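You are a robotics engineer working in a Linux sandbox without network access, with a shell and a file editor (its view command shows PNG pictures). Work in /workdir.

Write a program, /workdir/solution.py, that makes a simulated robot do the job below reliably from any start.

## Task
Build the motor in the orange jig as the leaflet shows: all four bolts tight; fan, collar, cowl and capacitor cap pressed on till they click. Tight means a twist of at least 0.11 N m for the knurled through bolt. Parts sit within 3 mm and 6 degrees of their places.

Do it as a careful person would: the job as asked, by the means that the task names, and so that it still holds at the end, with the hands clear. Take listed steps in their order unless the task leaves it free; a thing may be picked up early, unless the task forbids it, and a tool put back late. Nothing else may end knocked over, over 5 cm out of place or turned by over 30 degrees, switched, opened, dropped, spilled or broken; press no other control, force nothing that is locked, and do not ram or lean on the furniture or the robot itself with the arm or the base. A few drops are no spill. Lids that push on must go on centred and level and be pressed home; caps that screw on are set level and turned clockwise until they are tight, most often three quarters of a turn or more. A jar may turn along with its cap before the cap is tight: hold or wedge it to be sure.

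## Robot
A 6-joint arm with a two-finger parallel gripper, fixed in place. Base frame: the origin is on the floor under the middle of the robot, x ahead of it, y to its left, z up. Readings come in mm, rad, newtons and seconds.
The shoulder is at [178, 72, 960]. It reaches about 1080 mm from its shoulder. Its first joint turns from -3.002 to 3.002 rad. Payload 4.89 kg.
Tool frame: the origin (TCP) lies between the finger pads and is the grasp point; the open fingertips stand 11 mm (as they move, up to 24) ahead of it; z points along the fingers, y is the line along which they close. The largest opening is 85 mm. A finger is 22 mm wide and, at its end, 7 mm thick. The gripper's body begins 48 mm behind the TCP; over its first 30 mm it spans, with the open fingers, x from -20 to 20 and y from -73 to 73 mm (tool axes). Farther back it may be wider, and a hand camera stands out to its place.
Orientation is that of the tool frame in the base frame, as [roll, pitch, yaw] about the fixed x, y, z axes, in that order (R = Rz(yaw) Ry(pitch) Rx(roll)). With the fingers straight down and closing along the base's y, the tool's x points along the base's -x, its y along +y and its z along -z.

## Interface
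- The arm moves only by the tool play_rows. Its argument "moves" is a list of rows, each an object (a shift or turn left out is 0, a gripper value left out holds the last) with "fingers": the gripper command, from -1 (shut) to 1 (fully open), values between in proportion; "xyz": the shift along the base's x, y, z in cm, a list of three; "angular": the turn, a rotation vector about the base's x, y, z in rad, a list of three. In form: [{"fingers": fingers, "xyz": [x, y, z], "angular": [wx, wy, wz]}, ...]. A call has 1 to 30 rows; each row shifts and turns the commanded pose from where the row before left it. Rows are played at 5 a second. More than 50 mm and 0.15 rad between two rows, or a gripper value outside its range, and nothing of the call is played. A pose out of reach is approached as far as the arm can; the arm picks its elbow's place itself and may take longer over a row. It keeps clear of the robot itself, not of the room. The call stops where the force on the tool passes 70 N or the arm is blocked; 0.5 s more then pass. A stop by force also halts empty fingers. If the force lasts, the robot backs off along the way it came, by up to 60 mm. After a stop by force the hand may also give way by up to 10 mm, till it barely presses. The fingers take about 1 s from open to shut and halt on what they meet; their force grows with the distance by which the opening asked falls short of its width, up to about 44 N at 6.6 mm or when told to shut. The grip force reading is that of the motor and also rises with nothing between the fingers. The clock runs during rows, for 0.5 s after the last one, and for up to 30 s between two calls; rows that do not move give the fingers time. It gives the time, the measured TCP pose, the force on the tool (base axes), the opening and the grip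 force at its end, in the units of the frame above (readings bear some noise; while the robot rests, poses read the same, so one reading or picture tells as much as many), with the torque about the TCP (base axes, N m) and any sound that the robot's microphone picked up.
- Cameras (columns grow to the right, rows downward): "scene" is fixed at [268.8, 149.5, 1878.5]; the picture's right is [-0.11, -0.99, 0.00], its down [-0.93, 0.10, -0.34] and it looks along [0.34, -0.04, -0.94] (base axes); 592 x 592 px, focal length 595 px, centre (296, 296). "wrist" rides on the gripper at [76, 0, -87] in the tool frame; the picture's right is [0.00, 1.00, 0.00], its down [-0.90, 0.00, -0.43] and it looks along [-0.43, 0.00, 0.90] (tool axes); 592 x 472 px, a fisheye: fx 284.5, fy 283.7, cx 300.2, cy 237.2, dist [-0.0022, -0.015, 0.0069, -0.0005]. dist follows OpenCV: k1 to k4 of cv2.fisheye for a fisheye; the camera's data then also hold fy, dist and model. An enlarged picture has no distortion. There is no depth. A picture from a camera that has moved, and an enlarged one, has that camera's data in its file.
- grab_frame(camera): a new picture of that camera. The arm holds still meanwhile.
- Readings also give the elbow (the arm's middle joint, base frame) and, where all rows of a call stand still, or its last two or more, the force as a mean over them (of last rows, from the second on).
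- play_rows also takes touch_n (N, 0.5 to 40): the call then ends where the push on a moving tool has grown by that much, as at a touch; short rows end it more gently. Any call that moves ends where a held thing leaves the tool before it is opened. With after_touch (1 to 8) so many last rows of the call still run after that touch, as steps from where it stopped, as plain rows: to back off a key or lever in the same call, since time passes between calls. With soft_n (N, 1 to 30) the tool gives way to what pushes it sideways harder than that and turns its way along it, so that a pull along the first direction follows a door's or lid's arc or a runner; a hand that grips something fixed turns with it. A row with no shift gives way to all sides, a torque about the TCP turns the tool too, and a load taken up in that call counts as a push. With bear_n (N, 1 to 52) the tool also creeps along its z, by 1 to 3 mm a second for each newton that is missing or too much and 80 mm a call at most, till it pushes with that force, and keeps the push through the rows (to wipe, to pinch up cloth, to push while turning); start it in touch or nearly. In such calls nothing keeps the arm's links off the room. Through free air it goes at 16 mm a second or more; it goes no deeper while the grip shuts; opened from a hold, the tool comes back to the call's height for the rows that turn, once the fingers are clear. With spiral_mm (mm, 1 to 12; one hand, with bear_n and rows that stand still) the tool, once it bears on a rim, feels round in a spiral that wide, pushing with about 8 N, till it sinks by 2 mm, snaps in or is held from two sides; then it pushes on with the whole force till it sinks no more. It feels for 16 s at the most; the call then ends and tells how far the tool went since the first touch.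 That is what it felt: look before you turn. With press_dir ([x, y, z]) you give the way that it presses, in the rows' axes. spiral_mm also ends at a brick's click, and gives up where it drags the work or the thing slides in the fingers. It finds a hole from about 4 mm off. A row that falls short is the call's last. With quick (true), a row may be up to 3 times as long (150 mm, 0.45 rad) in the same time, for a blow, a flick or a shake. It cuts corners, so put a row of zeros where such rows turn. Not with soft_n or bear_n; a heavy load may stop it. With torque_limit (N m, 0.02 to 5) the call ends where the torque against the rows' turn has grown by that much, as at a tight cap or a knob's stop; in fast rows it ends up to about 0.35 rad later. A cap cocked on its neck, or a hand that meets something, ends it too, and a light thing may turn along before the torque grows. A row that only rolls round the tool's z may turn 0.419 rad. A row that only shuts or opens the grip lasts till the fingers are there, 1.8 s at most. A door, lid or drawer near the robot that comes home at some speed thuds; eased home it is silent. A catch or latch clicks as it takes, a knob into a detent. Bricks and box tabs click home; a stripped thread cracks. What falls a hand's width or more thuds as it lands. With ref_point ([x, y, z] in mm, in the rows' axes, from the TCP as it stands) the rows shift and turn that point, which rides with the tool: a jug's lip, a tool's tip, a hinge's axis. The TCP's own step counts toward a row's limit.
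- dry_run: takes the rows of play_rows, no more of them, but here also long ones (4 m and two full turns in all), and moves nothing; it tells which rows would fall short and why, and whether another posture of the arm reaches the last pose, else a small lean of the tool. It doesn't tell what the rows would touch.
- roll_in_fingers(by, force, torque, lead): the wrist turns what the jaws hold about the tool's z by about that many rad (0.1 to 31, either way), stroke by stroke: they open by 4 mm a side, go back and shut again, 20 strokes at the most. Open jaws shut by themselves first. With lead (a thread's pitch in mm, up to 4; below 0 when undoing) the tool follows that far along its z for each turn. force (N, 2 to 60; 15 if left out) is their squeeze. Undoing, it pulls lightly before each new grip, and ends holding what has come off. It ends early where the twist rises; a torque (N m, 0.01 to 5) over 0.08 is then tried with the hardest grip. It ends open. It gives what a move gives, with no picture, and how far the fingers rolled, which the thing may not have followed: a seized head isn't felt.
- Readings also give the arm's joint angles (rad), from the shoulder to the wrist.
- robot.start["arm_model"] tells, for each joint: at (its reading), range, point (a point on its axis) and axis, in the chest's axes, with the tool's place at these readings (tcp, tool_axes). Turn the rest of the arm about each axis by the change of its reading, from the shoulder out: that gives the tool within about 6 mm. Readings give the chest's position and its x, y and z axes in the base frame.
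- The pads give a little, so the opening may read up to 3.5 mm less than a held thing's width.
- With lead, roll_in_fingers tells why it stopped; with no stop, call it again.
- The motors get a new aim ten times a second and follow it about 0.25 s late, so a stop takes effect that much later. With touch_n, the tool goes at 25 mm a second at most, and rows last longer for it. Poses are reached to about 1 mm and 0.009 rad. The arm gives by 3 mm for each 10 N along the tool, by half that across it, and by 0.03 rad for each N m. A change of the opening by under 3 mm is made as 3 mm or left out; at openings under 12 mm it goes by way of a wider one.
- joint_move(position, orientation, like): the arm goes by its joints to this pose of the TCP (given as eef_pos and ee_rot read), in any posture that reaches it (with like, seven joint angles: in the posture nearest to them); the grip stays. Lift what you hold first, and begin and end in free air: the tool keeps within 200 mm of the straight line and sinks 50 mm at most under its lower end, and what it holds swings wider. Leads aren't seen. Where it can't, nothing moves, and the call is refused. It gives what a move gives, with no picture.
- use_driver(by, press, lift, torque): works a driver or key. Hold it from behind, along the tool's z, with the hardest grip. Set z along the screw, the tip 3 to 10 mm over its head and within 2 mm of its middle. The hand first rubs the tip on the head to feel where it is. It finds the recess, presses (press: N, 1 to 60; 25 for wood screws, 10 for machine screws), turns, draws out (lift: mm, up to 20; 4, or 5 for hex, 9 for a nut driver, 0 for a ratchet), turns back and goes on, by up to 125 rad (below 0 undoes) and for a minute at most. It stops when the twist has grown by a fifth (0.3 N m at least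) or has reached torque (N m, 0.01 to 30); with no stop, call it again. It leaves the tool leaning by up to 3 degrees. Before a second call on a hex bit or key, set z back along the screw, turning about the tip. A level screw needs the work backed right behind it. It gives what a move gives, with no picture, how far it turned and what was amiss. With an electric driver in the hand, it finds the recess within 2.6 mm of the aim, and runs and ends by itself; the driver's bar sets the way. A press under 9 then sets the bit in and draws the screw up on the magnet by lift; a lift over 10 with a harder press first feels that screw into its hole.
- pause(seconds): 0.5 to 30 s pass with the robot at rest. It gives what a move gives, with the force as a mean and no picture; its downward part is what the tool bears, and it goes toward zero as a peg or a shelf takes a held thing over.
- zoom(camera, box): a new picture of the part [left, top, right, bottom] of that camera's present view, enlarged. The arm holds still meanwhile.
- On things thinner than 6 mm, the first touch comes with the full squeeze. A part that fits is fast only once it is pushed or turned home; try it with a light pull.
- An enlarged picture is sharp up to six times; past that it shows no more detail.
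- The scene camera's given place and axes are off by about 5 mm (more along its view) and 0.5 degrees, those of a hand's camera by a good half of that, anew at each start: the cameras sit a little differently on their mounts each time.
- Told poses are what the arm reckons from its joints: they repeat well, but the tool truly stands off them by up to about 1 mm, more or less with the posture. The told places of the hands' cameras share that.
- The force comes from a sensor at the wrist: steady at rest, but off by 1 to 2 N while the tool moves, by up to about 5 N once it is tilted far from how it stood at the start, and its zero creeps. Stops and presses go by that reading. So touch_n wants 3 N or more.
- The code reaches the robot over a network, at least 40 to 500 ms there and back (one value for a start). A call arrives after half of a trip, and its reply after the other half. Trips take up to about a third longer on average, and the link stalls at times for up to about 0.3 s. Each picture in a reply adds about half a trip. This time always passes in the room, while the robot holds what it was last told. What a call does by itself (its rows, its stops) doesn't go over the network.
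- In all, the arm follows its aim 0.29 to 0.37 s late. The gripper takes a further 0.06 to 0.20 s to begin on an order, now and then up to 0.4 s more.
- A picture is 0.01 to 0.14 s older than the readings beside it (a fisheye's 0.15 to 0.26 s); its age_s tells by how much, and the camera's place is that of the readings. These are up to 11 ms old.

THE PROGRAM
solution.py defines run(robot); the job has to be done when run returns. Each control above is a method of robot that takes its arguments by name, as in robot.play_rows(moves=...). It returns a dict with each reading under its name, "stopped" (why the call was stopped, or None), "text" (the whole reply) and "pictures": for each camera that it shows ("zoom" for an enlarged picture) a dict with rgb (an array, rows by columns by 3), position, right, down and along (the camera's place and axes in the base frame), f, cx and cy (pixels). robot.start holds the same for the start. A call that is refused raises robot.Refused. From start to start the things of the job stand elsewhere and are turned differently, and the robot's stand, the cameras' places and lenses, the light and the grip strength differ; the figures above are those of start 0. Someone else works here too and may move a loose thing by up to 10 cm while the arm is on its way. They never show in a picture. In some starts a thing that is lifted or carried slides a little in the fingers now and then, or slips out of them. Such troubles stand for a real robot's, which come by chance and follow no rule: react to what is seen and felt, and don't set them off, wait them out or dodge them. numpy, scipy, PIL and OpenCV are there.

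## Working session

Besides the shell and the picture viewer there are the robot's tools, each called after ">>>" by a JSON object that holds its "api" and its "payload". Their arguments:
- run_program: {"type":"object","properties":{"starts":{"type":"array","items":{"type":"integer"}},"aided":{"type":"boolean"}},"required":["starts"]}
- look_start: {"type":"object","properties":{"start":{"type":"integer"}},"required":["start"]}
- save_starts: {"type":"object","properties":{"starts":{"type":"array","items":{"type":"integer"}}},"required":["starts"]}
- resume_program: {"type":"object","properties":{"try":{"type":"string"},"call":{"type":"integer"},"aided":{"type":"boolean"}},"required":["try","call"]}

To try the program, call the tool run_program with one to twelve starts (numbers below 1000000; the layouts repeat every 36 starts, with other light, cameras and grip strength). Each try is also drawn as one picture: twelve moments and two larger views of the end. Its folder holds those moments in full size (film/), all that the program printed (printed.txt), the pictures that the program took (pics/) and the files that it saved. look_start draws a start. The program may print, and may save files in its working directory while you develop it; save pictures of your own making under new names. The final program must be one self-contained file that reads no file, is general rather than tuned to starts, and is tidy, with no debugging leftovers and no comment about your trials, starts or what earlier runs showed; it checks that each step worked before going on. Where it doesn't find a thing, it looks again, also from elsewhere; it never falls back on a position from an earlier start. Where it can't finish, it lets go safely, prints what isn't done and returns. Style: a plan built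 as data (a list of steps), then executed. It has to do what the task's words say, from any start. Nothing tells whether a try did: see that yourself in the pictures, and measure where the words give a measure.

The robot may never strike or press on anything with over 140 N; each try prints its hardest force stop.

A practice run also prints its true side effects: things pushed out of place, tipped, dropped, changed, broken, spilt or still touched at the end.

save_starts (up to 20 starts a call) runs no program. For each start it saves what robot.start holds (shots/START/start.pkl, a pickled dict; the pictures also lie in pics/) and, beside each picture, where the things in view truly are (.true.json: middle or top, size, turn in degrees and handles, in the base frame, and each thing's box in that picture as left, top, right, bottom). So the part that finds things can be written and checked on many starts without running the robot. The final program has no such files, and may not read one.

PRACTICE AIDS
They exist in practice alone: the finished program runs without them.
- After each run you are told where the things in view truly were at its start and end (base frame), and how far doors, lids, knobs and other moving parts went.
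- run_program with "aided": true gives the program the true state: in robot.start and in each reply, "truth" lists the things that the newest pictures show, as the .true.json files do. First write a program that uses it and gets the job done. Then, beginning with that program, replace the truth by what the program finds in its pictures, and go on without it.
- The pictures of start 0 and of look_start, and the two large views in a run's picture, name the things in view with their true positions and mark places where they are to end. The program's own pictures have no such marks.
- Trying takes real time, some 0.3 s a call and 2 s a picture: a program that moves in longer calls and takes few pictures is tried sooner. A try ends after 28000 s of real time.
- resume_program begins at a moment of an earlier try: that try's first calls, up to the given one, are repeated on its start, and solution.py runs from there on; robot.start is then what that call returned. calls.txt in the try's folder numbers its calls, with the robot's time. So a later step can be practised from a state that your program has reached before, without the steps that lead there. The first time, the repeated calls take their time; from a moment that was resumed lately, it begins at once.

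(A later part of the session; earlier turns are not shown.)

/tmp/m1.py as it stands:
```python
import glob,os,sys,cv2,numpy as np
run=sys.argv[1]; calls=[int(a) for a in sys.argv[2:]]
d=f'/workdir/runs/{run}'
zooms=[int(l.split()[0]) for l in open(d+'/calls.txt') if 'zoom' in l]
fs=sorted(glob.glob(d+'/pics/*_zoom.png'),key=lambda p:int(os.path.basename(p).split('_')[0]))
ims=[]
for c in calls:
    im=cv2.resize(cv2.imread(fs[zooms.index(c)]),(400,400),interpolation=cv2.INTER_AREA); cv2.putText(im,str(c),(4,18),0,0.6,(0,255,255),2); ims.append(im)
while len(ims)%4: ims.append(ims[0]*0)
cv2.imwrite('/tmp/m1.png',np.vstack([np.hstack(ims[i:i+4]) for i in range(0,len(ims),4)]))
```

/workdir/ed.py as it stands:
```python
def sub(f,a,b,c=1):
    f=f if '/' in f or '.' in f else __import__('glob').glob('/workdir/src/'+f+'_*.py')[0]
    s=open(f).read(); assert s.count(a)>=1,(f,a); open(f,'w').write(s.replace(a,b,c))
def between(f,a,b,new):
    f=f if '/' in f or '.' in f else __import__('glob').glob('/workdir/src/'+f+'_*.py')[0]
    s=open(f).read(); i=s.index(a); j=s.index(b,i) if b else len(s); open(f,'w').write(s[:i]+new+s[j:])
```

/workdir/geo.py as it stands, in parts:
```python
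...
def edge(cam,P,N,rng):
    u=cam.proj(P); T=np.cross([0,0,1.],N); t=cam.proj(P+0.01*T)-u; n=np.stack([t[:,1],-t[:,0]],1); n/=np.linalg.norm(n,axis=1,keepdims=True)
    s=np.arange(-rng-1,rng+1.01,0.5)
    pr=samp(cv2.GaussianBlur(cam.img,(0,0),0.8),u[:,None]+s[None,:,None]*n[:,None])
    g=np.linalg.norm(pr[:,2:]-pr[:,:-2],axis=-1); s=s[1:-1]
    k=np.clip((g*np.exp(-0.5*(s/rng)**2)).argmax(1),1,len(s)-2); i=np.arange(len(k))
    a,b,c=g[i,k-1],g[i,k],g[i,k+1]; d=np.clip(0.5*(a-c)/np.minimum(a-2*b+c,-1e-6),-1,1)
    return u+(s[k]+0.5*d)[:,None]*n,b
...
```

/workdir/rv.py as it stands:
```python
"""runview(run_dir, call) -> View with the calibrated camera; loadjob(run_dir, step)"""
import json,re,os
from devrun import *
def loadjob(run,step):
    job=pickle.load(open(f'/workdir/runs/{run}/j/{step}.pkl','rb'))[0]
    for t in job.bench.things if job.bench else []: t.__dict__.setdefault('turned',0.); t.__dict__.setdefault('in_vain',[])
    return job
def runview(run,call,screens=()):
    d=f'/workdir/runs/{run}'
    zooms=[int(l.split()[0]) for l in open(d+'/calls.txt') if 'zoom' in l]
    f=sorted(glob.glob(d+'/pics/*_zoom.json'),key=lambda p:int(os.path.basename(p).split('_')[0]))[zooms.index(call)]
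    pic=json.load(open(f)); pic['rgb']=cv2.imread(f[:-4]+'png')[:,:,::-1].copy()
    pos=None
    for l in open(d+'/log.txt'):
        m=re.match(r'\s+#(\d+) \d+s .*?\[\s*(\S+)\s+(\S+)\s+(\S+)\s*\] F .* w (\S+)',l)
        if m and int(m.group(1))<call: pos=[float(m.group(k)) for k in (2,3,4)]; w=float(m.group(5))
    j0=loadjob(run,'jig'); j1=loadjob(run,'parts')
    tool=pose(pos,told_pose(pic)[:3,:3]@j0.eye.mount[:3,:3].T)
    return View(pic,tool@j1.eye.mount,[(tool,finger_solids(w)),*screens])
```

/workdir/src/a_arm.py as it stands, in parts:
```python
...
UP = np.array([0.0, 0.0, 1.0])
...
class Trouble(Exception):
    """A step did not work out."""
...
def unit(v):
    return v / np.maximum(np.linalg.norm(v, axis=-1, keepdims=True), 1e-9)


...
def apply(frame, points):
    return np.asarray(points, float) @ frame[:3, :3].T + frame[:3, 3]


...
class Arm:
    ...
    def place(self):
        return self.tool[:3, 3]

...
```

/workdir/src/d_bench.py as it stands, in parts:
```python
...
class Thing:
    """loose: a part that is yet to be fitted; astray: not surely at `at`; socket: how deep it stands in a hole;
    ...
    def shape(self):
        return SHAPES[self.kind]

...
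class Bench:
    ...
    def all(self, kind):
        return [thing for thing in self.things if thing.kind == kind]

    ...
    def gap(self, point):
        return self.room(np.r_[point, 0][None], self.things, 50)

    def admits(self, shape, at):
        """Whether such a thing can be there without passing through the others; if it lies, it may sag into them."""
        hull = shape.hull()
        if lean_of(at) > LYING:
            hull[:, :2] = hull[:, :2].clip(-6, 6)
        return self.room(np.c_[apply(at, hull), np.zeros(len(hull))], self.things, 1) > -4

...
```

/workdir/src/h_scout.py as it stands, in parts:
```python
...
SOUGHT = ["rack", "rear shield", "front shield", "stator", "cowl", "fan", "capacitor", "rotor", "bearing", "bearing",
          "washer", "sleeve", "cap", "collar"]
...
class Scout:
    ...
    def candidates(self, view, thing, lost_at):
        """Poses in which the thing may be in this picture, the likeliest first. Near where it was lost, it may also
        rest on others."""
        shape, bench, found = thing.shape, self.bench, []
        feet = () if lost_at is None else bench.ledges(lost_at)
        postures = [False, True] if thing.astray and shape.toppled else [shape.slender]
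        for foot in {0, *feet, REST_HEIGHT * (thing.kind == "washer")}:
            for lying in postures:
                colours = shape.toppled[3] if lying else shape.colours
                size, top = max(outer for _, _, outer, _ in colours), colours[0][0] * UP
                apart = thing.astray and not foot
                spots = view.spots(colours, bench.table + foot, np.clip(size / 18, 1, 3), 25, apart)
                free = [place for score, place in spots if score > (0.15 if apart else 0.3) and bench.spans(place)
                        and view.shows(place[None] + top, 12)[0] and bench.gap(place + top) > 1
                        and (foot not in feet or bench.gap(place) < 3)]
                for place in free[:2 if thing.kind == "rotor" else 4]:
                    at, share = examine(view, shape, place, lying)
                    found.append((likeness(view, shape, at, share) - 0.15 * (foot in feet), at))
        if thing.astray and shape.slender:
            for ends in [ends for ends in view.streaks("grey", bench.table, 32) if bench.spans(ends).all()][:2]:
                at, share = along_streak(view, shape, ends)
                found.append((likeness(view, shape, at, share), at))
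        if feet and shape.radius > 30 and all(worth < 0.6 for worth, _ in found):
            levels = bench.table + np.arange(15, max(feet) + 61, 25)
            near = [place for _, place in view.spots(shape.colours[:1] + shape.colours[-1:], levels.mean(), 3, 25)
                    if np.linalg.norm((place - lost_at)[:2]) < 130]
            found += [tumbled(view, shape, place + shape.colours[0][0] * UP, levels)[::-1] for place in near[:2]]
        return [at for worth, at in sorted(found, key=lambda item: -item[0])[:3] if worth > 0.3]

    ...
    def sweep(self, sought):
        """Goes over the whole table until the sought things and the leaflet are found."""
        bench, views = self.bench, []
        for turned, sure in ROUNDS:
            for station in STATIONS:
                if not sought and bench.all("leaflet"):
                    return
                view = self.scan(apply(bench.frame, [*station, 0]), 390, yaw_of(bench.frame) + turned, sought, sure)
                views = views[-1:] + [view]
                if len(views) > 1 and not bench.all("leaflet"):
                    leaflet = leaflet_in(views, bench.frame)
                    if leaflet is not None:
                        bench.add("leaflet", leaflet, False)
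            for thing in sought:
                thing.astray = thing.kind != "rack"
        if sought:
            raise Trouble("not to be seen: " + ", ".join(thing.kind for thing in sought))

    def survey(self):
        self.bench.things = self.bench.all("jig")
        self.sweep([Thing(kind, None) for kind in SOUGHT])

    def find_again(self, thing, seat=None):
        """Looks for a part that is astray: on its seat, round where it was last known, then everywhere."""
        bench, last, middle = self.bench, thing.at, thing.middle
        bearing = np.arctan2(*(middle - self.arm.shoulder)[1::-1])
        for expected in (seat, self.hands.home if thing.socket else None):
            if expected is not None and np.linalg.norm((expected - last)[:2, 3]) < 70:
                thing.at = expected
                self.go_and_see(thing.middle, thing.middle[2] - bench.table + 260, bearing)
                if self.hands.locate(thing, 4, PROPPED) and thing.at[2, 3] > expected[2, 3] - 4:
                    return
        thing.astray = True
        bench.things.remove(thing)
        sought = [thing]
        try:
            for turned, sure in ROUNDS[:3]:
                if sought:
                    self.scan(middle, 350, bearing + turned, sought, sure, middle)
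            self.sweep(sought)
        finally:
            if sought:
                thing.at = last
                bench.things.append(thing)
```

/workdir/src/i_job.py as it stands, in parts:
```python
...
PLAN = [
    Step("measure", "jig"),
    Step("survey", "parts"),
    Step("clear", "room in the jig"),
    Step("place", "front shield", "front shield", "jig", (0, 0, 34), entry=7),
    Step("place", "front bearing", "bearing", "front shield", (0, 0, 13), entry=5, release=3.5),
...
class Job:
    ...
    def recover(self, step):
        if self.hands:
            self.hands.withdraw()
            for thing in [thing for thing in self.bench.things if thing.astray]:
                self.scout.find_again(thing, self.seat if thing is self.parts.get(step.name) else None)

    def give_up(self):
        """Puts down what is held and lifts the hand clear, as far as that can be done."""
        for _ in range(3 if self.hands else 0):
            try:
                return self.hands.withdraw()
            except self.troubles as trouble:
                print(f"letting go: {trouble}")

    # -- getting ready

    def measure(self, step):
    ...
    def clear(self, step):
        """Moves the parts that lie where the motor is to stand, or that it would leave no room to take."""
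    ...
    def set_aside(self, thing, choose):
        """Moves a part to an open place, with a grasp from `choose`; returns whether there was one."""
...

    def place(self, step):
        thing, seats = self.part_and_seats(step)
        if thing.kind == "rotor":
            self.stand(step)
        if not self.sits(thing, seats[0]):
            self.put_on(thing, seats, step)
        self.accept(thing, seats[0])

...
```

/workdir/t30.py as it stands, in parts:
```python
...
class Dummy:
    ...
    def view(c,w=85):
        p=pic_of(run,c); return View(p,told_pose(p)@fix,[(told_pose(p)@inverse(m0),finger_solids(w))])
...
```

View /workdir/runs/052_start398/film.png

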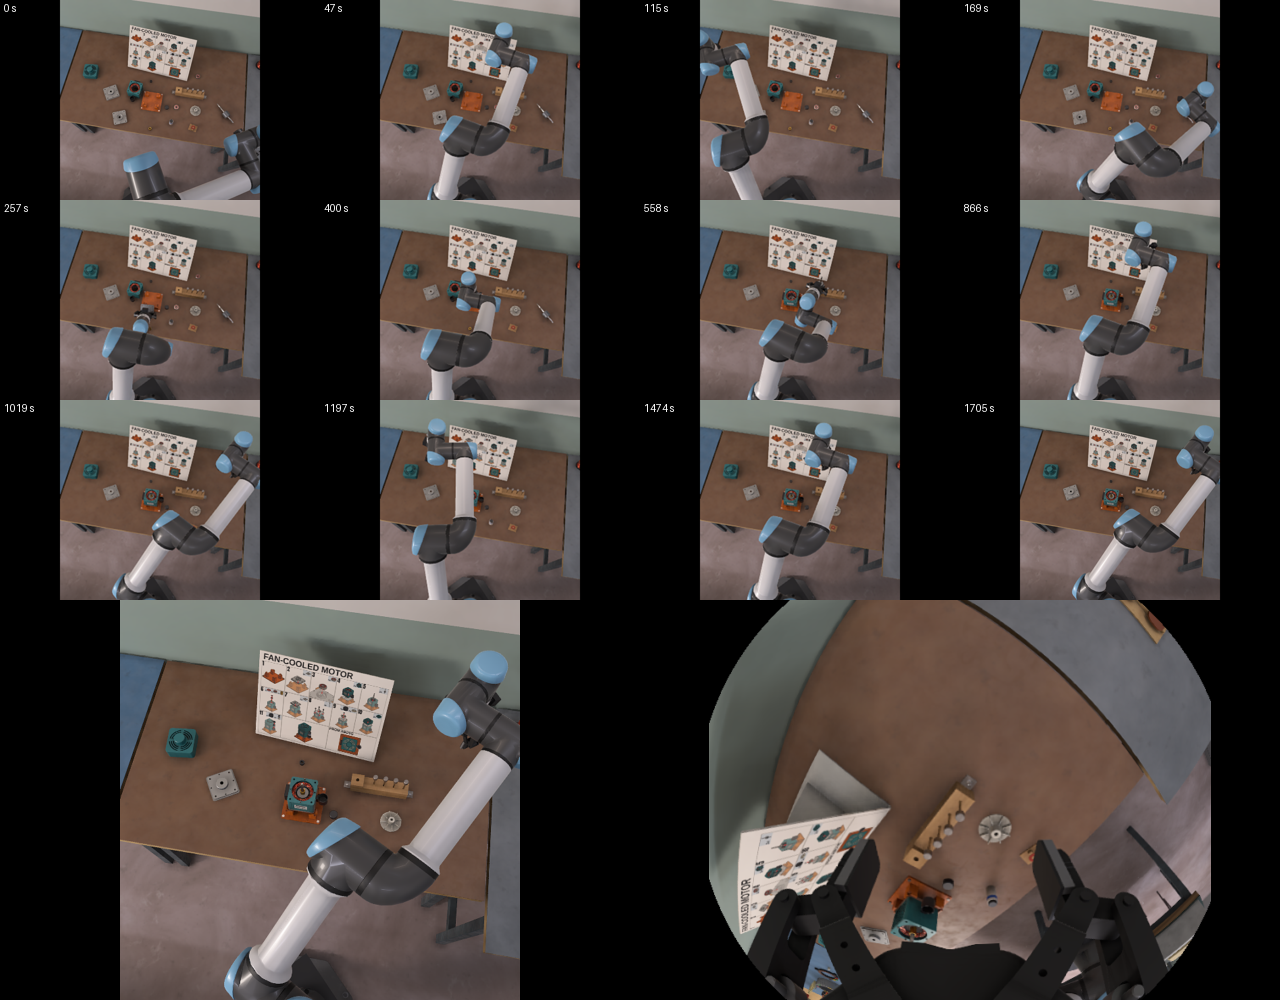

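```bash
cd /workdir && python3 - <<'E'
import json,glob,os,numpy as np
d='runs/052_start398'
calls=[l.split() for l in open(d+'/calls.txt')]
zooms=[(int(c[0]),float(c[1])) for c in calls if 'zoom' in c[3]]
fs=sorted(glob.glob(d+'/pics/*_zoom.json'),key=lambda p:int(os.path.basename(p).split('_')[0]))
for (c,t),f in zip(zooms,fs):
    p=json.load(open(f)); pos=np.array(p['position']); al=np.array(p['along']); hit=pos+al*(745-pos[2])/al[2]
    if np.linalg.norm(hit[:2]-[784,491])<140 and t<1000: print(c,t,pos.round(),hit.round()[:2],round(p['f']))
E
python3 - <<'E'
import cv2,numpy as np
d='/workdir/runs/052_start398/film/'
ims=[cv2.resize(cv2.imread(d+f)[120:330,300:560],None,fx=2,fy=2,interpolation=cv2.INTER_CUBIC) for f in ('00_0s.png','06_558s.png','11_1705s.png')]
cv2.imwrite('/tmp/a.png',np.hstack(ims))
E
```

```text
136 310.0 [689. 425. 956.] [772. 483.] 1962
138 314.5 [792. 417. 955.] [780. 516.] 1817
140 321.0 [710. 524. 955.] [798. 476.] 1817
142 329.0 [713. 491. 913.] [793. 491.] 1726
144 331.4 [713. 491. 868.] [771. 491.] 1731
148 337.8 [712. 492. 867.] [771. 491.] 1395
196 439.9 [575. 440. 970.] [650. 515.] 138
209 468.4 [494. 410. 877.] [821. 597.] 287
222 489.6 [496. 408. 878.] [819. 596.] 287
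236 512.5 [493. 408. 877.] [820. 598.] 287
248 532.1 [497. 408. 877.] [824. 598.] 287
258 548.4 [496. 412. 877.] [821. 598.] 287
285 624.0 [575. 439. 970.] [651. 515.] 138
295 647.0 [490. 407. 891.] [847. 613.] 301
300 660.7 [431. 374. 892.] [795. 584.] 667
302 665.5 [ 535.  434. 1067.] [668. 510.] 725
304 668.0 [ 536.  434. 1022.] [651. 500.] 664
309 677.1 [ 537.  434. 1051.] [664. 507.] 543
335 737.8 [712. 511. 914.] [789. 491.] 1748
338 745.3 [ 683.  418. 1090.] [820. 510.] 344
340 749.9 [ 780.  367. 1090.] [791. 531.] 342
342 755.7 [ 665.  524. 1090.] [823. 475.] 342
344 760.5 [ 576.  478. 1130.] [705. 605.] 287
358 789.7 [ 763.  291. 1130.] [893. 420.] 286
374 823.2 [ 826.  272. 1130.] [806. 457.] 286
376 828.8 [ 551.  539. 1130.] [734. 519.] 287
409 906.1 [ 683.  418. 1090.] [820. 510.] 343
411 910.7 [ 779.  367. 1090.] [792. 531.] 343
413 916.5 [ 665.  524. 1090.] [823. 476.] 342
429 950.7 [ 763.  291. 1129.] [892. 420.] 286
445 984.2 [ 827.  272. 1130.] [805. 455.] 287
447 989.8 [ 552.  539. 1131.] [734. 517.] 287
```

View /tmp/a.png

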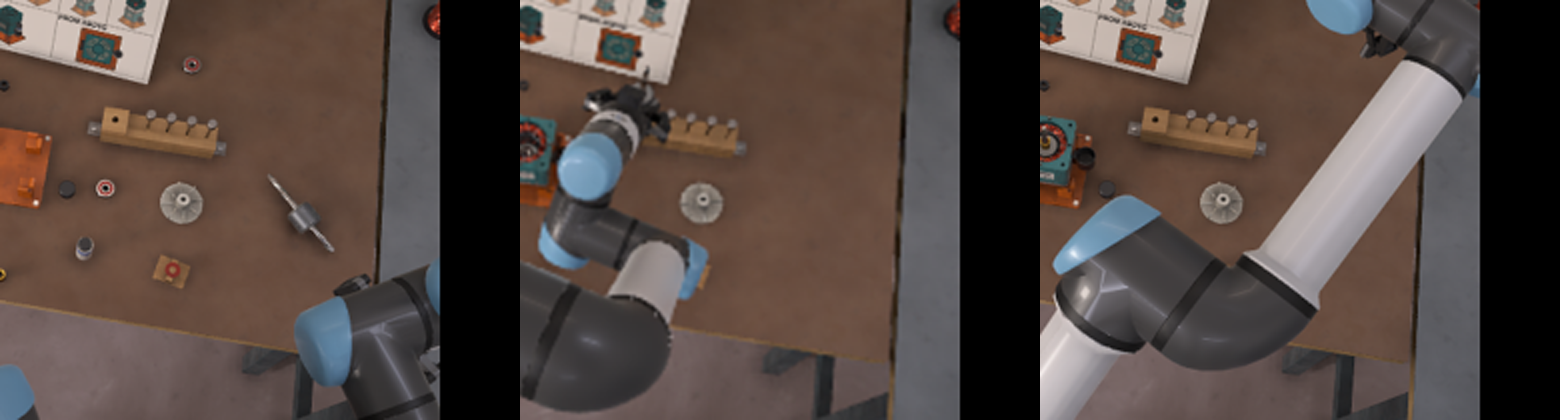

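```bash
cd /workdir && cat > zl.py <<'E'
import json,glob,os,sys,numpy as np
d='runs/'+sys.argv[1]; a,b=int(sys.argv[2]),int(sys.argv[3])
calls=[l.split() for l in open(d+'/calls.txt')]
zooms=[(int(c[0]),float(c[1])) for c in calls if 'zoom' in c[3]]
fs=sorted(glob.glob(d+'/pics/*_zoom.json'),key=lambda p:int(os.path.basename(p).split('_')[0]))
Z={c:f for (c,t),f in zip(zooms,fs)}
for c in calls:
    n=int(c[0])
    if a<=n<=b:
        if n in Z:
            p=json.load(open(Z[n])); pos=np.array(p['position']); al=np.array(p['along']); hit=pos+al*(745-pos[2])/al[2]
            print(n,c[1],pos.round(),hit.round()[:2],round(p['f']))
        elif c[3]!='play_rows' or len(c)>4: print(*c)
E
python3 zl.py 052_start398 100 175
```

```text
101 243.7 [278. 481. 975.] [386. 473.] 804
103 250.9 [240. 344. 898.] [413. 541.] 851
105 253.4 [257. 363. 859.] [389. 513.] 763
109 260.7 [275. 383. 833.] [376. 500.] 504
111 264.7 [370. 469. 915.] [429. 527.] 504
117 275.1 [372. 468. 929.] [432. 531.] 703
119 279.3 [466. 360. 914.] [536. 399.] 1750
121 281.8 [466. 360. 868.] [516. 389.] 1760
125 287.5 [466. 360. 869.] [516. 390.] 1418
127 292.5 s pause
131 300.6 [ 391.  474. 1051.] [482. 588.] 1971
133 303.9 [ 411.  438. 1090.] [514. 567.] 286
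134 305.3 [ 411.  438. 1090.] [514. 567.] 1360
136 310.0 [689. 425. 956.] [772. 483.] 1962
138 314.5 [792. 417. 955.] [780. 516.] 1817
140 321.0 [710. 524. 955.] [798. 476.] 1817
142 329.0 [713. 491. 913.] [793. 491.] 1726
144 331.4 [713. 491. 868.] [771. 491.] 1731
148 337.8 [712. 492. 867.] [771. 491.] 1395
150 344.8 s pause
154 353.1 [ 486.  462. 1090.] [598. 582.] 287
155 354.2 [ 486.  462. 1090.] [598. 582.] 1980
157 358.6 [527. 455. 952.] [597. 524.] 1817
159 363.1 [604. 440. 952.] [573. 534.] 1796
161 369.2 [505. 530. 953.] [600. 499.] 1817
163 379.7 [590. 475. 934.] [577. 517.] 1809
165 382.1 [591. 466. 891.] [581. 498.] 1835
169 388.5 [592. 460. 884.] [582. 491.] 1417
171 393.5 [369. 469. 918.] [432. 530.] 1404
```

```bash
cd /workdir && python3 /tmp/m1.py 052_start398 125 131 133 134 136 154 155 338 && python3 zl.py 052_start398 175 345 | awk '{printf "%s | ", $0} NR%3==0{print ""}' | cut -c1-170 | head -24
```

```text
179 406.5 [366. 469. 940.] [438. 538.] 2063 | 181 410.0 [318. 596. 967.] [401. 663.] 584 | 183 412.5 [319. 596. 921.] [384. 649.] 488 | 
187 419.6 [318. 596. 887.] [371. 638.] 280 | 189 425.3 [480. 471. 938.] [414. 536.] 280 | 194 434.5 [479. 470. 988.] [396. 551.] 578 | 
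196 439.9 [575. 440. 970.] [650. 515.] 138 | 198 444.6 [756. 264. 960.] [757. 188.] 621 | 200 447.1 [756. 231. 929.] [757. 166.] 534 | 
204 455.6 [757. 188. 900.] [757. 133.] 285 | 206 463.1 [496. 410. 892.] [850. 616.] 285 | 209 468.4 [494. 410. 877.] [821. 597.] 287 | 
222 489.6 [496. 408. 878.] [819. 596.] 287 | 236 512.5 [493. 408. 877.] [820. 598.] 287 | 248 532.1 [497. 408. 877.] [824. 598.] 287 | 
258 548.4 [496. 412. 877.] [821. 598.] 287 | 264 559.6 s pause | 267 567.7 [757. 187. 930.] [757. 122.] 287 | 
276 589.8 [ 692.  161. 1090.] [852. 205.] 287 | 277 594.1 [ 692.  161. 1090.] [852. 205.] 989 | 279 600.4 [682. 156. 966.] [784. 181.] 597 | 
281 604.8 [742. 102. 966.] [766. 204.] 597 | 283 610.9 [702. 235. 966.] [773. 155.] 596 | 285 624.0 [575. 439. 970.] [651. 515.] 138 | 
287 628.7 [757. 251. 960.] [757. 174.] 618 | 289 631.2 [757. 219. 929.] [756. 153.] 511 | 293 639.5 [757. 183. 907.] [757. 125.] 302 | 
295 647.0 [490. 407. 891.] [847. 613.] 301 | 300 660.7 [431. 374. 892.] [795. 584.] 667 | 302 665.5 [ 535.  434. 1067.] [668. 510.] 725 | 
304 668.0 [ 536.  434. 1022.] [651. 500.] 664 | 309 677.1 [ 537.  434. 1051.] [664. 507.] 543 | 311 684.2 [ 372.  470. 1062.] [479. 577.] 545 | 
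318 701.2 [ 371.  469. 1048.] [473. 572.] 734 | 320 706.0 [257. 323. 924.] [317. 383.] 2063 | 322 708.5 [256. 322. 879.] [302. 368.] 2043 | 
326 714.5 [256. 323. 873.] [300. 367.] 1774 | 328 719.9 [ 371.  470. 1038.] [472. 570.] 1791 | 333 732.4 [371. 470. 999.] [459. 556.] 2066 | 
335 737.8 [712. 511. 914.] [789. 491.] 1748 | 338 745.3 [ 683.  418. 1090.] [820. 510.] 344 | 340 749.9 [ 780.  367. 1090.] [791. 531.] 342 | 
342 755.7 [ 665.  524. 1090.] [823. 475.] 342 | 344 760.5 [ 576.  478. 1130.] [705. 605.] 287 | 
```

View /tmp/m1.png

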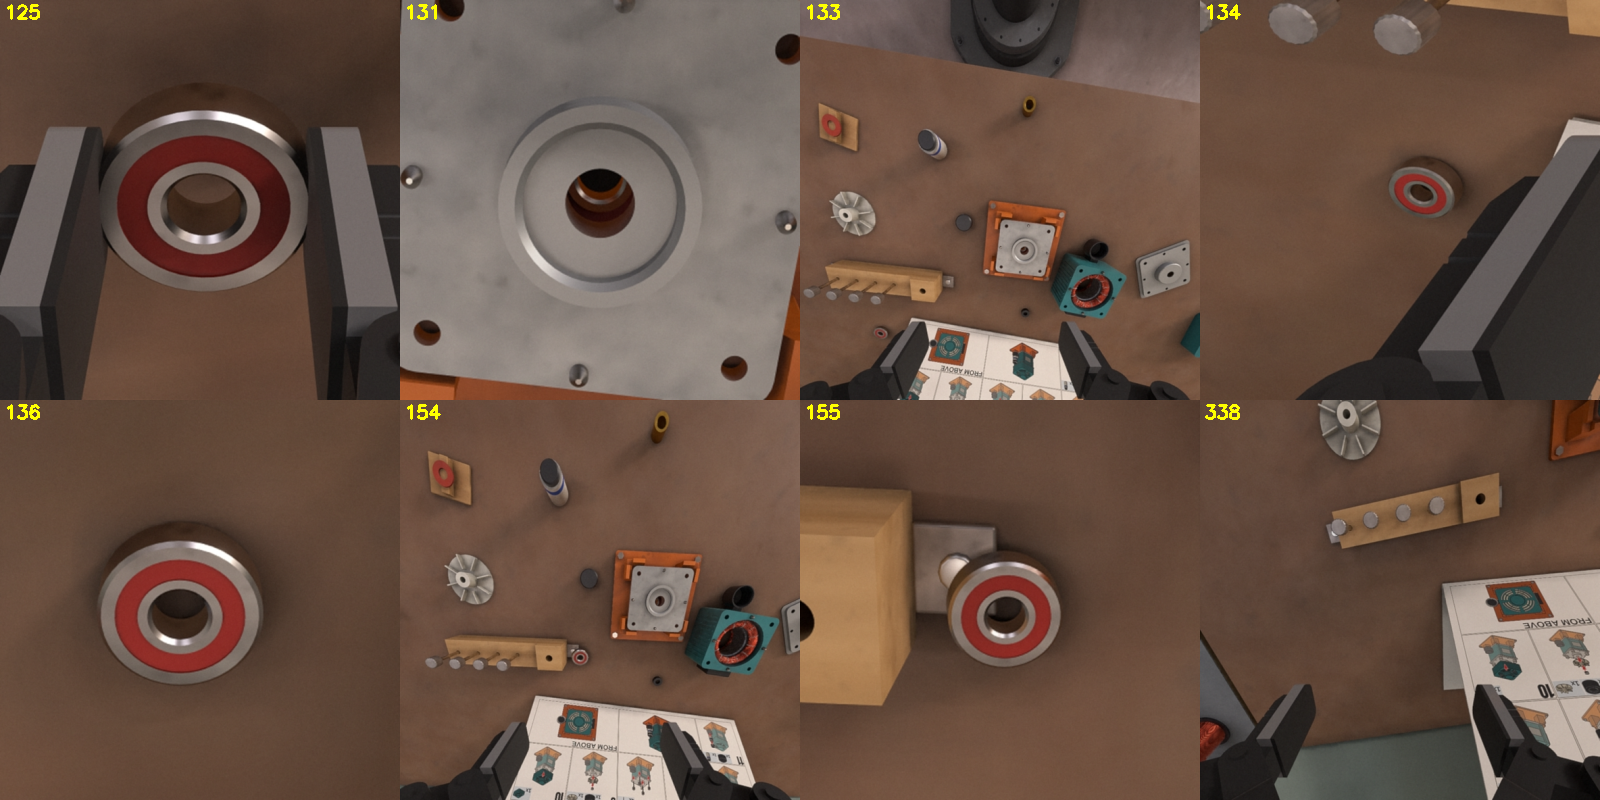

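```bash
cd /workdir && cat > zc.py <<'E'
"""zc.py RUN call:x:y:z:radius ... -> crops round a 3D point (told camera pose)"""
import json,glob,os,sys,numpy as np,cv2
d='/workdir/runs/'+sys.argv[1]
zooms=[int(l.split()[0]) for l in open(d+'/calls.txt') if 'zoom' in l]
fs=sorted(glob.glob(d+'/pics/*_zoom.json'),key=lambda p:int(os.path.basename(p).split('_')[0]))
ims=[]
for a in sys.argv[2:]:
    c,x,y,z,r=map(float,a.split(':')); f=fs[zooms.index(int(c))]; p=json.load(open(f)); im=cv2.imread(f[:-4]+'png')
    q=np.array([p['right'],p['down'],p['along']])@(np.array([x,y,z])-p['position']); u=q[:2]/q[2]*p['f']+[p['cx'],p['cy']]; h=r/q[2]*p['f']; s=200/h
    o=cv2.warpAffine(im,np.array([[s,0,200-s*u[0]],[0,s,200-s*u[1]]]),(400,400),flags=cv2.INTER_CUBIC)
    o=(255*(o/255.)**.75).astype(np.uint8); cv2.putText(o,str(int(c)),(4,18),0,0.6,(0,255,255),2); ims.append(o)
while len(ims)%4: ims.append(ims[0]*0)
cv2.imwrite('/tmp/m1.png',np.vstack([np.hstack(ims[i:i+4]) for i in range(0,len(ims),4)]))
E
python3 zc.py 052_start398 117:424:523:785:25 131:424:523:785:25 133:424:523:760:95 154:424:523:760:95 187:424:523:760:95 344:424:523:760:95 376:424:523:760:95 171:424:523:785:40; sed -n 124,131p runs/052_start398/calls.txt
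```

```text
124 287.0 s play_rows
125 287.5 s zoom
126 290.6 s play_rows
127 292.5 s pause
128 294.6 s play_rows
129 297.6 s play_rows
130 300.2 s play_rows
131 300.6 s zoom
```

View /tmp/m1.png

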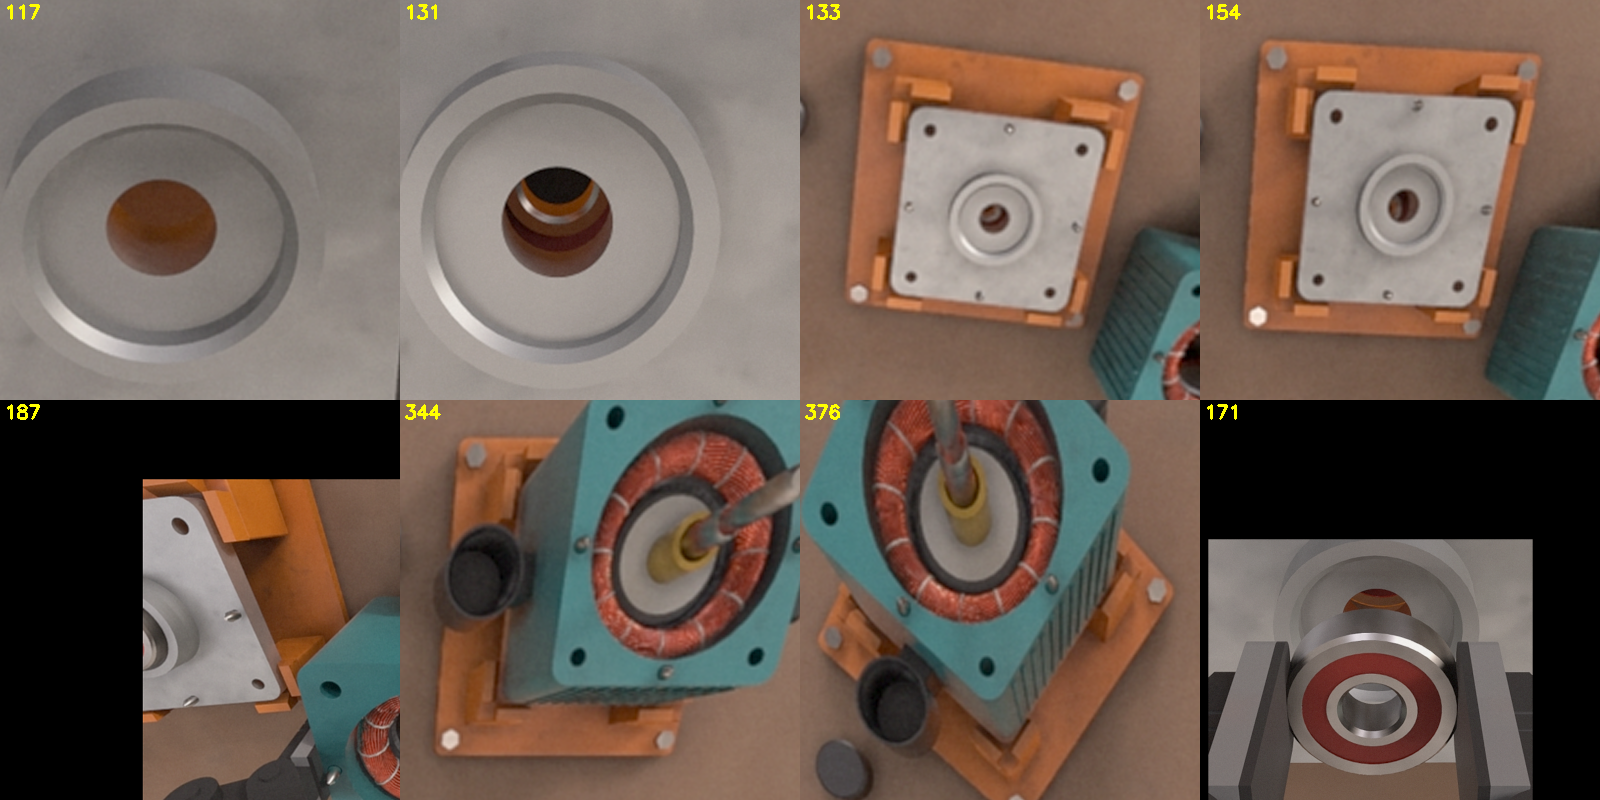

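```bash
cd /workdir
grep -n pause runs/052_start396/calls.txt runs/052_start405/calls.txt | cut -c1-60; python3 zl.py 052_start405 195 275 | awk '{printf "%s | ", $0} NR%3==0{print ""}' | cut -c1-170; echo; n=$(grep pause runs/052_start396/calls.txt | head -1 | cut -d' ' -f1); python3 zl.py 052_start396 $((n-6)) $((n+20))
```

```text
runs/052_start396/calls.txt:203:203 354.2 s pause
196 343.3 [ 184. -606.  876.] [ 184. -669.] 1521 | 198 349.6 [ 449. -465. 1027.] [ 517. -582.] 1510 | 203 358.5 [ 450. -465. 1012.] [ 513. -575.] 2063 | 
206 362.9 [ 440. -474. 1127.] [ 554. -615.] 2017 | 208 368.6 [ 661. -168.  923.] [ 734. -213.] 664 | 210 370.4 [ 660. -170.  878.] [ 714. -202.] 535 | 
214 375.9 [ 661. -170.  875.] [ 714. -201.] 423 | 216 382.6 [ 424. -492. 1039.] [ 543. -564.] 423 | 221 393.0 [ 423. -493. 1011.] [ 532. -556.] 639 | 
223 397.6 [ 419. -673. 1002.] [ 388. -790.] 1005 | 228 404.4 [ 419. -673.  988.] [ 388. -787.] 777 | 230 409.3 [ 451. -511. 1066.] [ 527. -645.] 782 | 
237 424.4 [ 451. -511. 1019.] [ 516. -625.] 1046 | 239 428.1 [ 394. -696. 1002.] [ 364. -814.] 1005 | 244 434.9 [ 397. -697.  988.] [ 365. -807.] 781 | 
246 440.8 [ 498. -465. 1067.] [ 571. -597.] 781 | 251 452.8 [ 497. -466. 1020.] [ 562. -577.] 1050 | 253 456.9 [ 373. -719. 1002.] [ 341. -837.] 997 | 
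258 463.7 [ 373. -718.  988.] [ 343. -830.] 782 | 260 469.9 [ 450. -419. 1067.] [ 527. -552.] 781 | 265 482.1 [ 451. -418. 1019.] [ 515. -531.] 1050 | 
267 486.4 [ 310. -740. 1002.] [ 341. -860.] 1004 | 272 493.3 [ 312. -741.  988.] [ 340. -852.] 781 | 274 499.0 [ 403. -465. 1068.] [ 481. -596.] 781 | 

197 341.8 [ 444. -303.  877.] [ 506. -303.] 1903
201 346.4 [ 444. -303.  878.] [ 507. -303.] 1525
203 354.2 s pause
207 359.6 [ 544.   57. 1128.] [723.  80.] 2020
209 362.0 [ 550.   59. 1094.] [717.  79.] 286
211 366.6 [ 584.    8. 1094.] [671. 151.] 287
212 367.7 [ 584.    8. 1094.] [671. 151.] 1578
214 373.0 [ 569.  118. 1094.] [687.   1.] 287
216 377.3 [ 692.  -67. 1134.] [874. -70.] 286
218 380.8 [ 692.  201. 1134.] [878. 202.] 286
220 384.5 [ 630.  467. 1134.] [815. 467.] 346
222 387.6 [ 453.  467. 1134.] [638. 466.] 286
```

```bash
cd /workdir && python3 zc.py 052_start405 196:184:-682:770:30 198:489:-530:900:30 203:489:-530:863:25 206:489:-530:863:25 && cp /tmp/m1.png /tmp/b.png && python3 zc.py 052_start396 207:620:70:850:45 209:620:70:850:60 211:620:70:850:60 214:620:70:850:60 && python3 -c "
import cv2,numpy as np
cv2.imwrite('/tmp/a.png',np.vstack([cv2.imread('/tmp/b.png'),cv2.imread('/tmp/m1.png')]))"
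```

```text
(no output)
```

View /tmp/a.png

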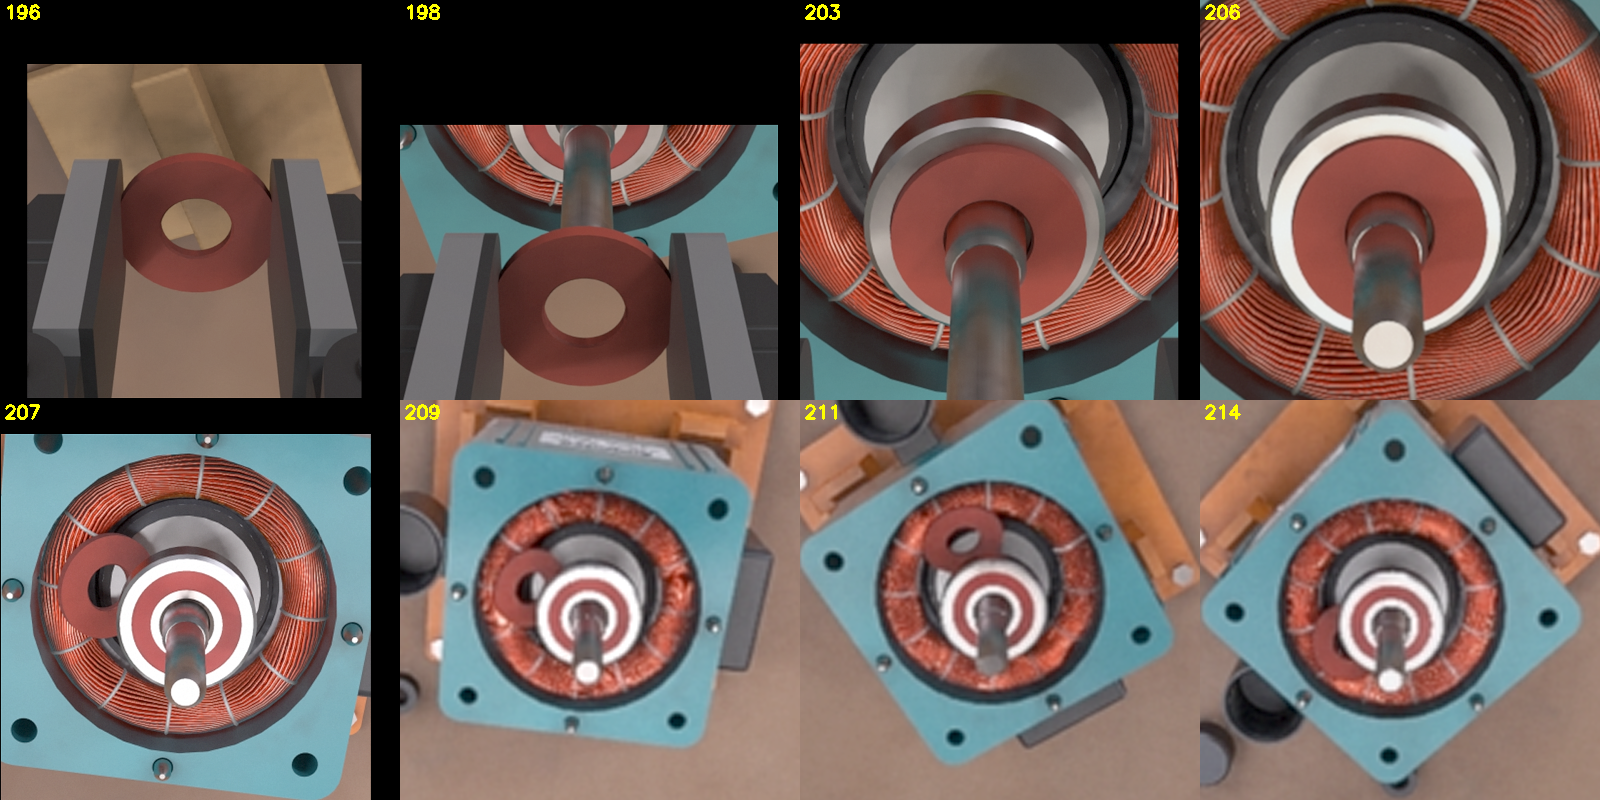

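```bash
cd /workdir
python3 /tmp/m1.py 052_start398 196 204 206 209 258 267 293 295; sed -n 205,226p runs/052_start398/calls.txt | tr '\n' ';'
```

```text
205 462.6 s play_rows;206 463.1 s zoom;207 465.9 s play_rows;208 467.9 s play_rows;209 468.4 s zoom;210 470.9 s play_rows;211 472.4 s play_rows;212 474.5 s play_rows;213 475.8 s play_rows;214 477.2 s play_rows;215 478.9 s play_rows;216 480.9 s play_rows;217 482.2 s play_rows;218 483.7 s play_rows;219 485.4 s play_rows;220 487.1 s play_rows;221 489.1 s play_rows;222 489.6 s zoom;223 492.1 s play_rows;224 493.6 s play_rows;225 495.3 s play_rows;226 497.3 s play_rows;
```

View /tmp/m1.png

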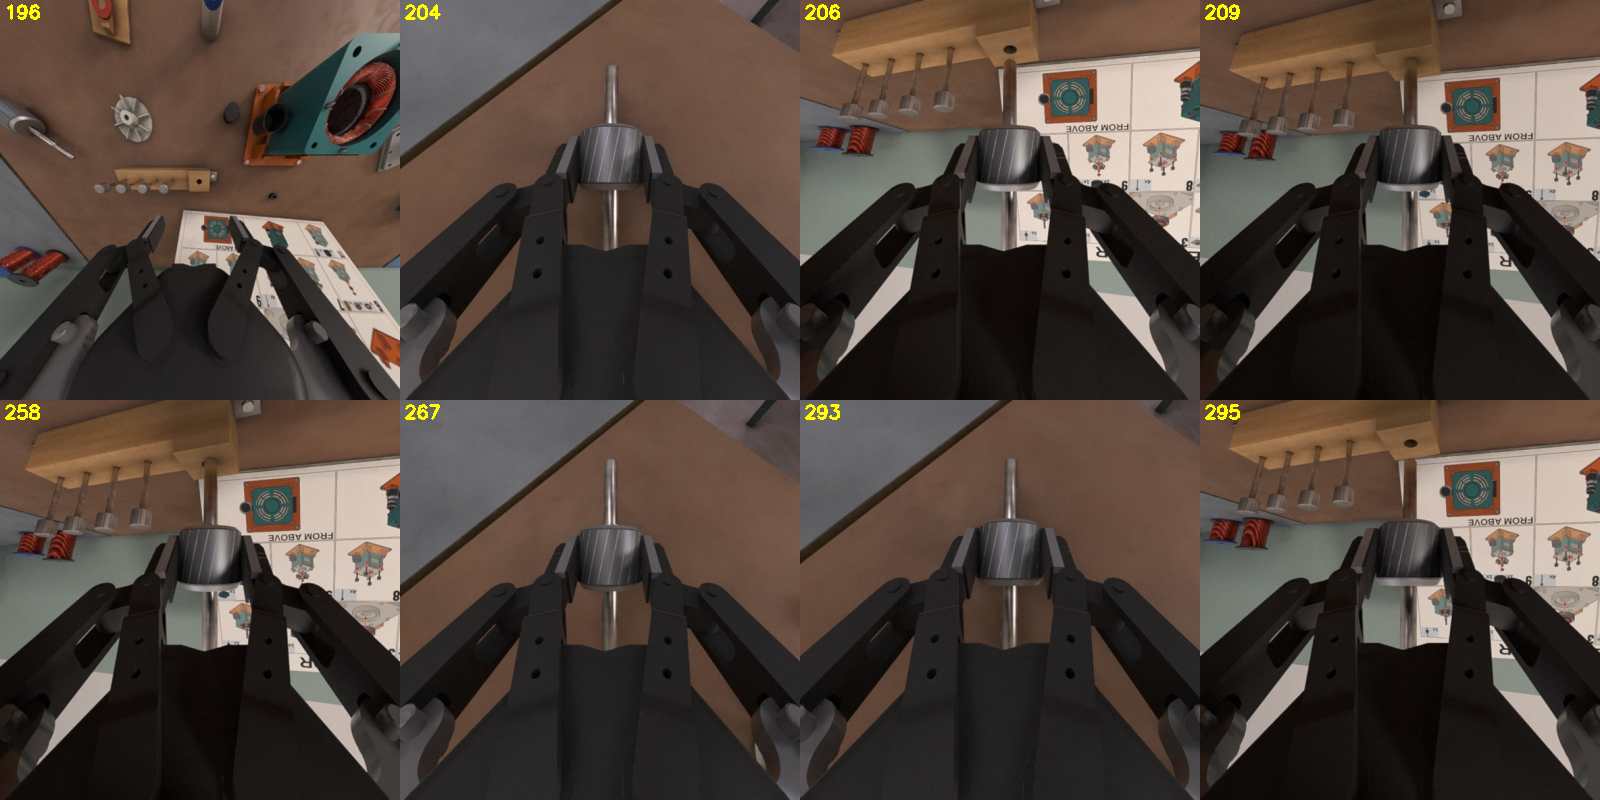

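```bash
cd /workdir && cat res341.py devsol.py; python3 - <<'E'
from ed import *
sub('d','''    def admits(self, shape, at):''','''    def in_line(self, kind, point, eye):
        """Whether the top of a known thing of this kind lies in the line of sight to the point."""
        tops = [apply(thing.at, thing.shape.height * UP) for thing in self.all(kind) if not thing.astray]
        return any(np.linalg.norm(np.cross(top - eye, unit(point - eye))) < 5 for top in tops)

    def admits(self, shape, at):''')
sub('h','''                        and (foot not in feet or bench.gap(place) < 3)]''','''                        and (foot not in feet or bench.gap(place) < 3)
                        and not bench.in_line(thing.kind, place + top, view.eye)]''')
sub('h','''        """Goes over the whole table until the sought things and the leaflet are found."""''','''        """Goes over the whole table until the sought things and the leaflet are found. Any others stay in `sought`."""''')
between('h','''        if sought:
            raise Trouble("not to be seen''','''    def find_again''','''
    def survey(self):
        self.bench.things, sought = self.bench.all("jig"), [Thing(kind, None) for kind in SOUGHT]
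        self.sweep(sought)
        if sought:
            raise Trouble("not to be seen: " + ", ".join(thing.kind for thing in sought))

''')
sub('i','''                self.scout.find_again(thing, self.seat if thing is self.parts.get(step.name) else None)
''','''                self.scout.find_again(thing, self.seat if thing is self.parts.get(step.name) else None)
                if thing.astray:
                    self.uncover(thing)
                    raise Trouble(f"the {thing.kind} is not to be seen")

    def uncover(self, lost):
        """A lost part may have rolled under the motor's first part: takes that off again, if nothing is on it yet."""
        fitted = [thing for thing in self.parts.values() if not thing.loose and thing.kind != "jig"]
        if len(fitted) == 1:
            lost.at, fitted[0].loose = self.bench.frame, True
            self.set_aside(fitted[0], self.hands.choose_grasp)
''')
sub('i','''    def place(self, step):
        thing, seats''','''    def place(self, step):
        """Puts the part on its seat; but first the one that it belongs on, if that had to come off."""
        if self.parts[step.on].loose:
            self.clear(step)
            self.place(next(earlier for earlier in PLAN if earlier.name == step.on))
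        thing, seats''')
E
sed -n '/def sweep/,/def find_again/p' src/h_scout.py; awk 'length>120' src/*.py | grep -v '# dev'; grep -n "admits\|astray" src/h_scout.py | cut -c1-130
```

```text
import os,sys; os.environ['OPENBLAS_NUM_THREADS']='1'; sys.path.insert(0,'/workdir')
from t30 import *
import devrun
def run(robot):
    job,_=scene341()
    job.arm.robot=Counted(robot,280); job.arm.note(robot.start); job.troubles=(robot.Refused,)+job.troubles
    k=[s.name for s in PLAN].index('bolt 1')
    job.recover(PLAN[k])
    for step in PLAN[k:]:
        print_step(job,step)
        if not job.do(step): job.give_up(); print('Not done',step.name); return
    print('built')
import os,sys; os.environ['OPENBLAS_NUM_THREADS']='1'; sys.path.insert(0,'/workdir')
from devrun import run
    def sweep(self, sought):
        """Goes over the whole table until the sought things and the leaflet are found. Any others stay in `sought`."""
        bench, views = self.bench, []
        for turned, sure in ROUNDS:
            for station in STATIONS:
                if not sought and bench.all("leaflet"):
                    return
                view = self.scan(apply(bench.frame, [*station, 0]), 390, yaw_of(bench.frame) + turned, sought, sure)
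                views = views[-1:] + [view]
                if len(views) > 1 and not bench.all("leaflet"):
                    leaflet = leaflet_in(views, bench.frame)
                    if leaflet is not None:
                        bench.add("leaflet", leaflet, False)
            for thing in sought:
                thing.astray = thing.kind != "rack"

    def survey(self):
        self.bench.things, sought = self.bench.all("jig"), [Thing(kind, None) for kind in SOUGHT]
        self.sweep(sought)
        if sought:
            raise Trouble("not to be seen: " + ", ".join(thing.kind for thing in sought))

    def find_again(self, thing, seat=None):
79:        postures = [False, True] if thing.astray and shape.toppled else [shape.slender]
84:                apart = thing.astray and not foot
93:        if thing.astray and shape.slender:
112:            if 0.2 < worth < CERTAIN and (thing.lying or thing.astray):
119:            if worth > best[0] and close.edges_of(shape, at)[2] > 0.5 and self.bench.admits(shape, at):
141:                thing.astray = True
149:        thing.at, thing.astray, thing.socket, thing.loose = at, False, 0.0, thing.kind != "rack"
197:                thing.astray = thing.kind != "rack"
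206:        """Looks for a part that is astray: on its seat, round where it was last known, then everywhere."""
215:        thing.astray = True
```

```bash
cd /workdir && python3 - <<'E'
from ed import *
sub('h','''        """Goes over the whole table until the sought things and the leaflet are found. Any others stay in `sought`."""''','''        """Goes over the whole table for the leaflet and the sought things; those not found stay in `sought`."""''')
E
sed -n 1,32p t30.py | cut -c1-230; ls shots | tr '\n' ' ' | cut -c1-200
```

```text
"""offline scenes with a lying bolt: list of (name, wide view, bench, lost_at, true pose or None)"""
from rv import *
def pic_of(run,call):
    d=f'/workdir/runs/{run}'
    zooms=[int(l.split()[0]) for l in open(d+'/calls.txt') if 'zoom' in l]
    f=sorted(glob.glob(d+'/pics/*_zoom.json'),key=lambda p:int(os.path.basename(p).split('_')[0]))[zooms.index(call)]
    pic=json.load(open(f)); pic['rgb']=cv2.imread(f[:-4]+'png')[:,:,::-1].copy(); return pic
class Dummy:
    Refused=RuntimeError
    def __init__(s,start): s.start=start
def scene341():
    run='048_start341'; job=Job(Dummy(pickle.load(open('/workdir/shots/341/start.pkl','rb'))))
    views=[View(p,told_pose(p)) for p in (pic_of(run,c) for c in range(4,17,2))]
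    at,share=jig_in(views[0],(720,760)); at=upright(at[:3,3],np.pi/4+wrap(yaw_of(at)-np.pi/4,QUARTER))
    fix,at,share=calibrate(views,SHAPES['jig'],at); print('cal',fix[:3,3],at[:3,3],np.degrees(yaw_of(at)),share)
    m0=job.eye.mount; job.eye.mount=m0@fix
    job.bench=b=Bench(at); job.hands=Hands(job.arm,job.eye,b); job.scout=Scout(job.hands); job.parts={'jig':b.one('jig')}
    def view(c,w=85):
        p=pic_of(run,c); return View(p,told_pose(p)@fix,[(told_pose(p)@inverse(m0),finger_solids(w))])
    for s in PLAN[3:12]:
        if s.on: job.parts[s.name]=b.add(s.kind,job.parts[s.on].at@upright(s.offset,s.yaw),False,s.entry)
    v=view(289); T=b.table
    for k,xy,yaw in (('fan',(715,590),0),('collar',(947,500),0),('cowl',(512,907),-134),('cap',(564,336),0),('capacitor',(806,217),0)):
        b.add(k,upright([*xy,T],np.radians(yaw)))
    b.add('rest',upright([702,246,T],np.radians(-50)),False)
    g=[upright([817,470,T],np.radians(-45)+k*np.pi)@pose([-RACK_SLOTS[0][0],-RACK_SLOTS[0][1],0]) for k in (0,1)]
    rack,sh=max((fit_near([v],SHAPES['rack'],a,5) for a in g),key=lambda i:i[1]); print('rack',rack[:3,3],sh)
    job.scout.enter(Thing('rack',None),rack,v)
    b.add('leaflet',leaflet_in([view(284),v],b.frame),False)
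    bolt=min(b.all('bolt'),key=lambda t:np.linalg.norm(t.middle-at[:3,3])); job.parts['bolt 1']=bolt
    job.hands.home=bolt.at
    job.seat=job.parts['rear shield'].at@pose([*BOLT_HOLES[0],-69.2]); bolt.at=shifted(job.seat,80*UP); bolt.astray=True
0 1 10 11 12 13 14 15 16 17 18 19 2 3 341 36 37 38 39 4 40 41 42 43 44 45 46 47 48 49 5 50 51 52 53 54 55 6 7 8 9 
```

>>> {"api": "save_starts", "payload": {"starts": [398]}}

```text
shots/398: start.pkl, pics/000_scene.true.json, pics/000_wrist.true.json
```

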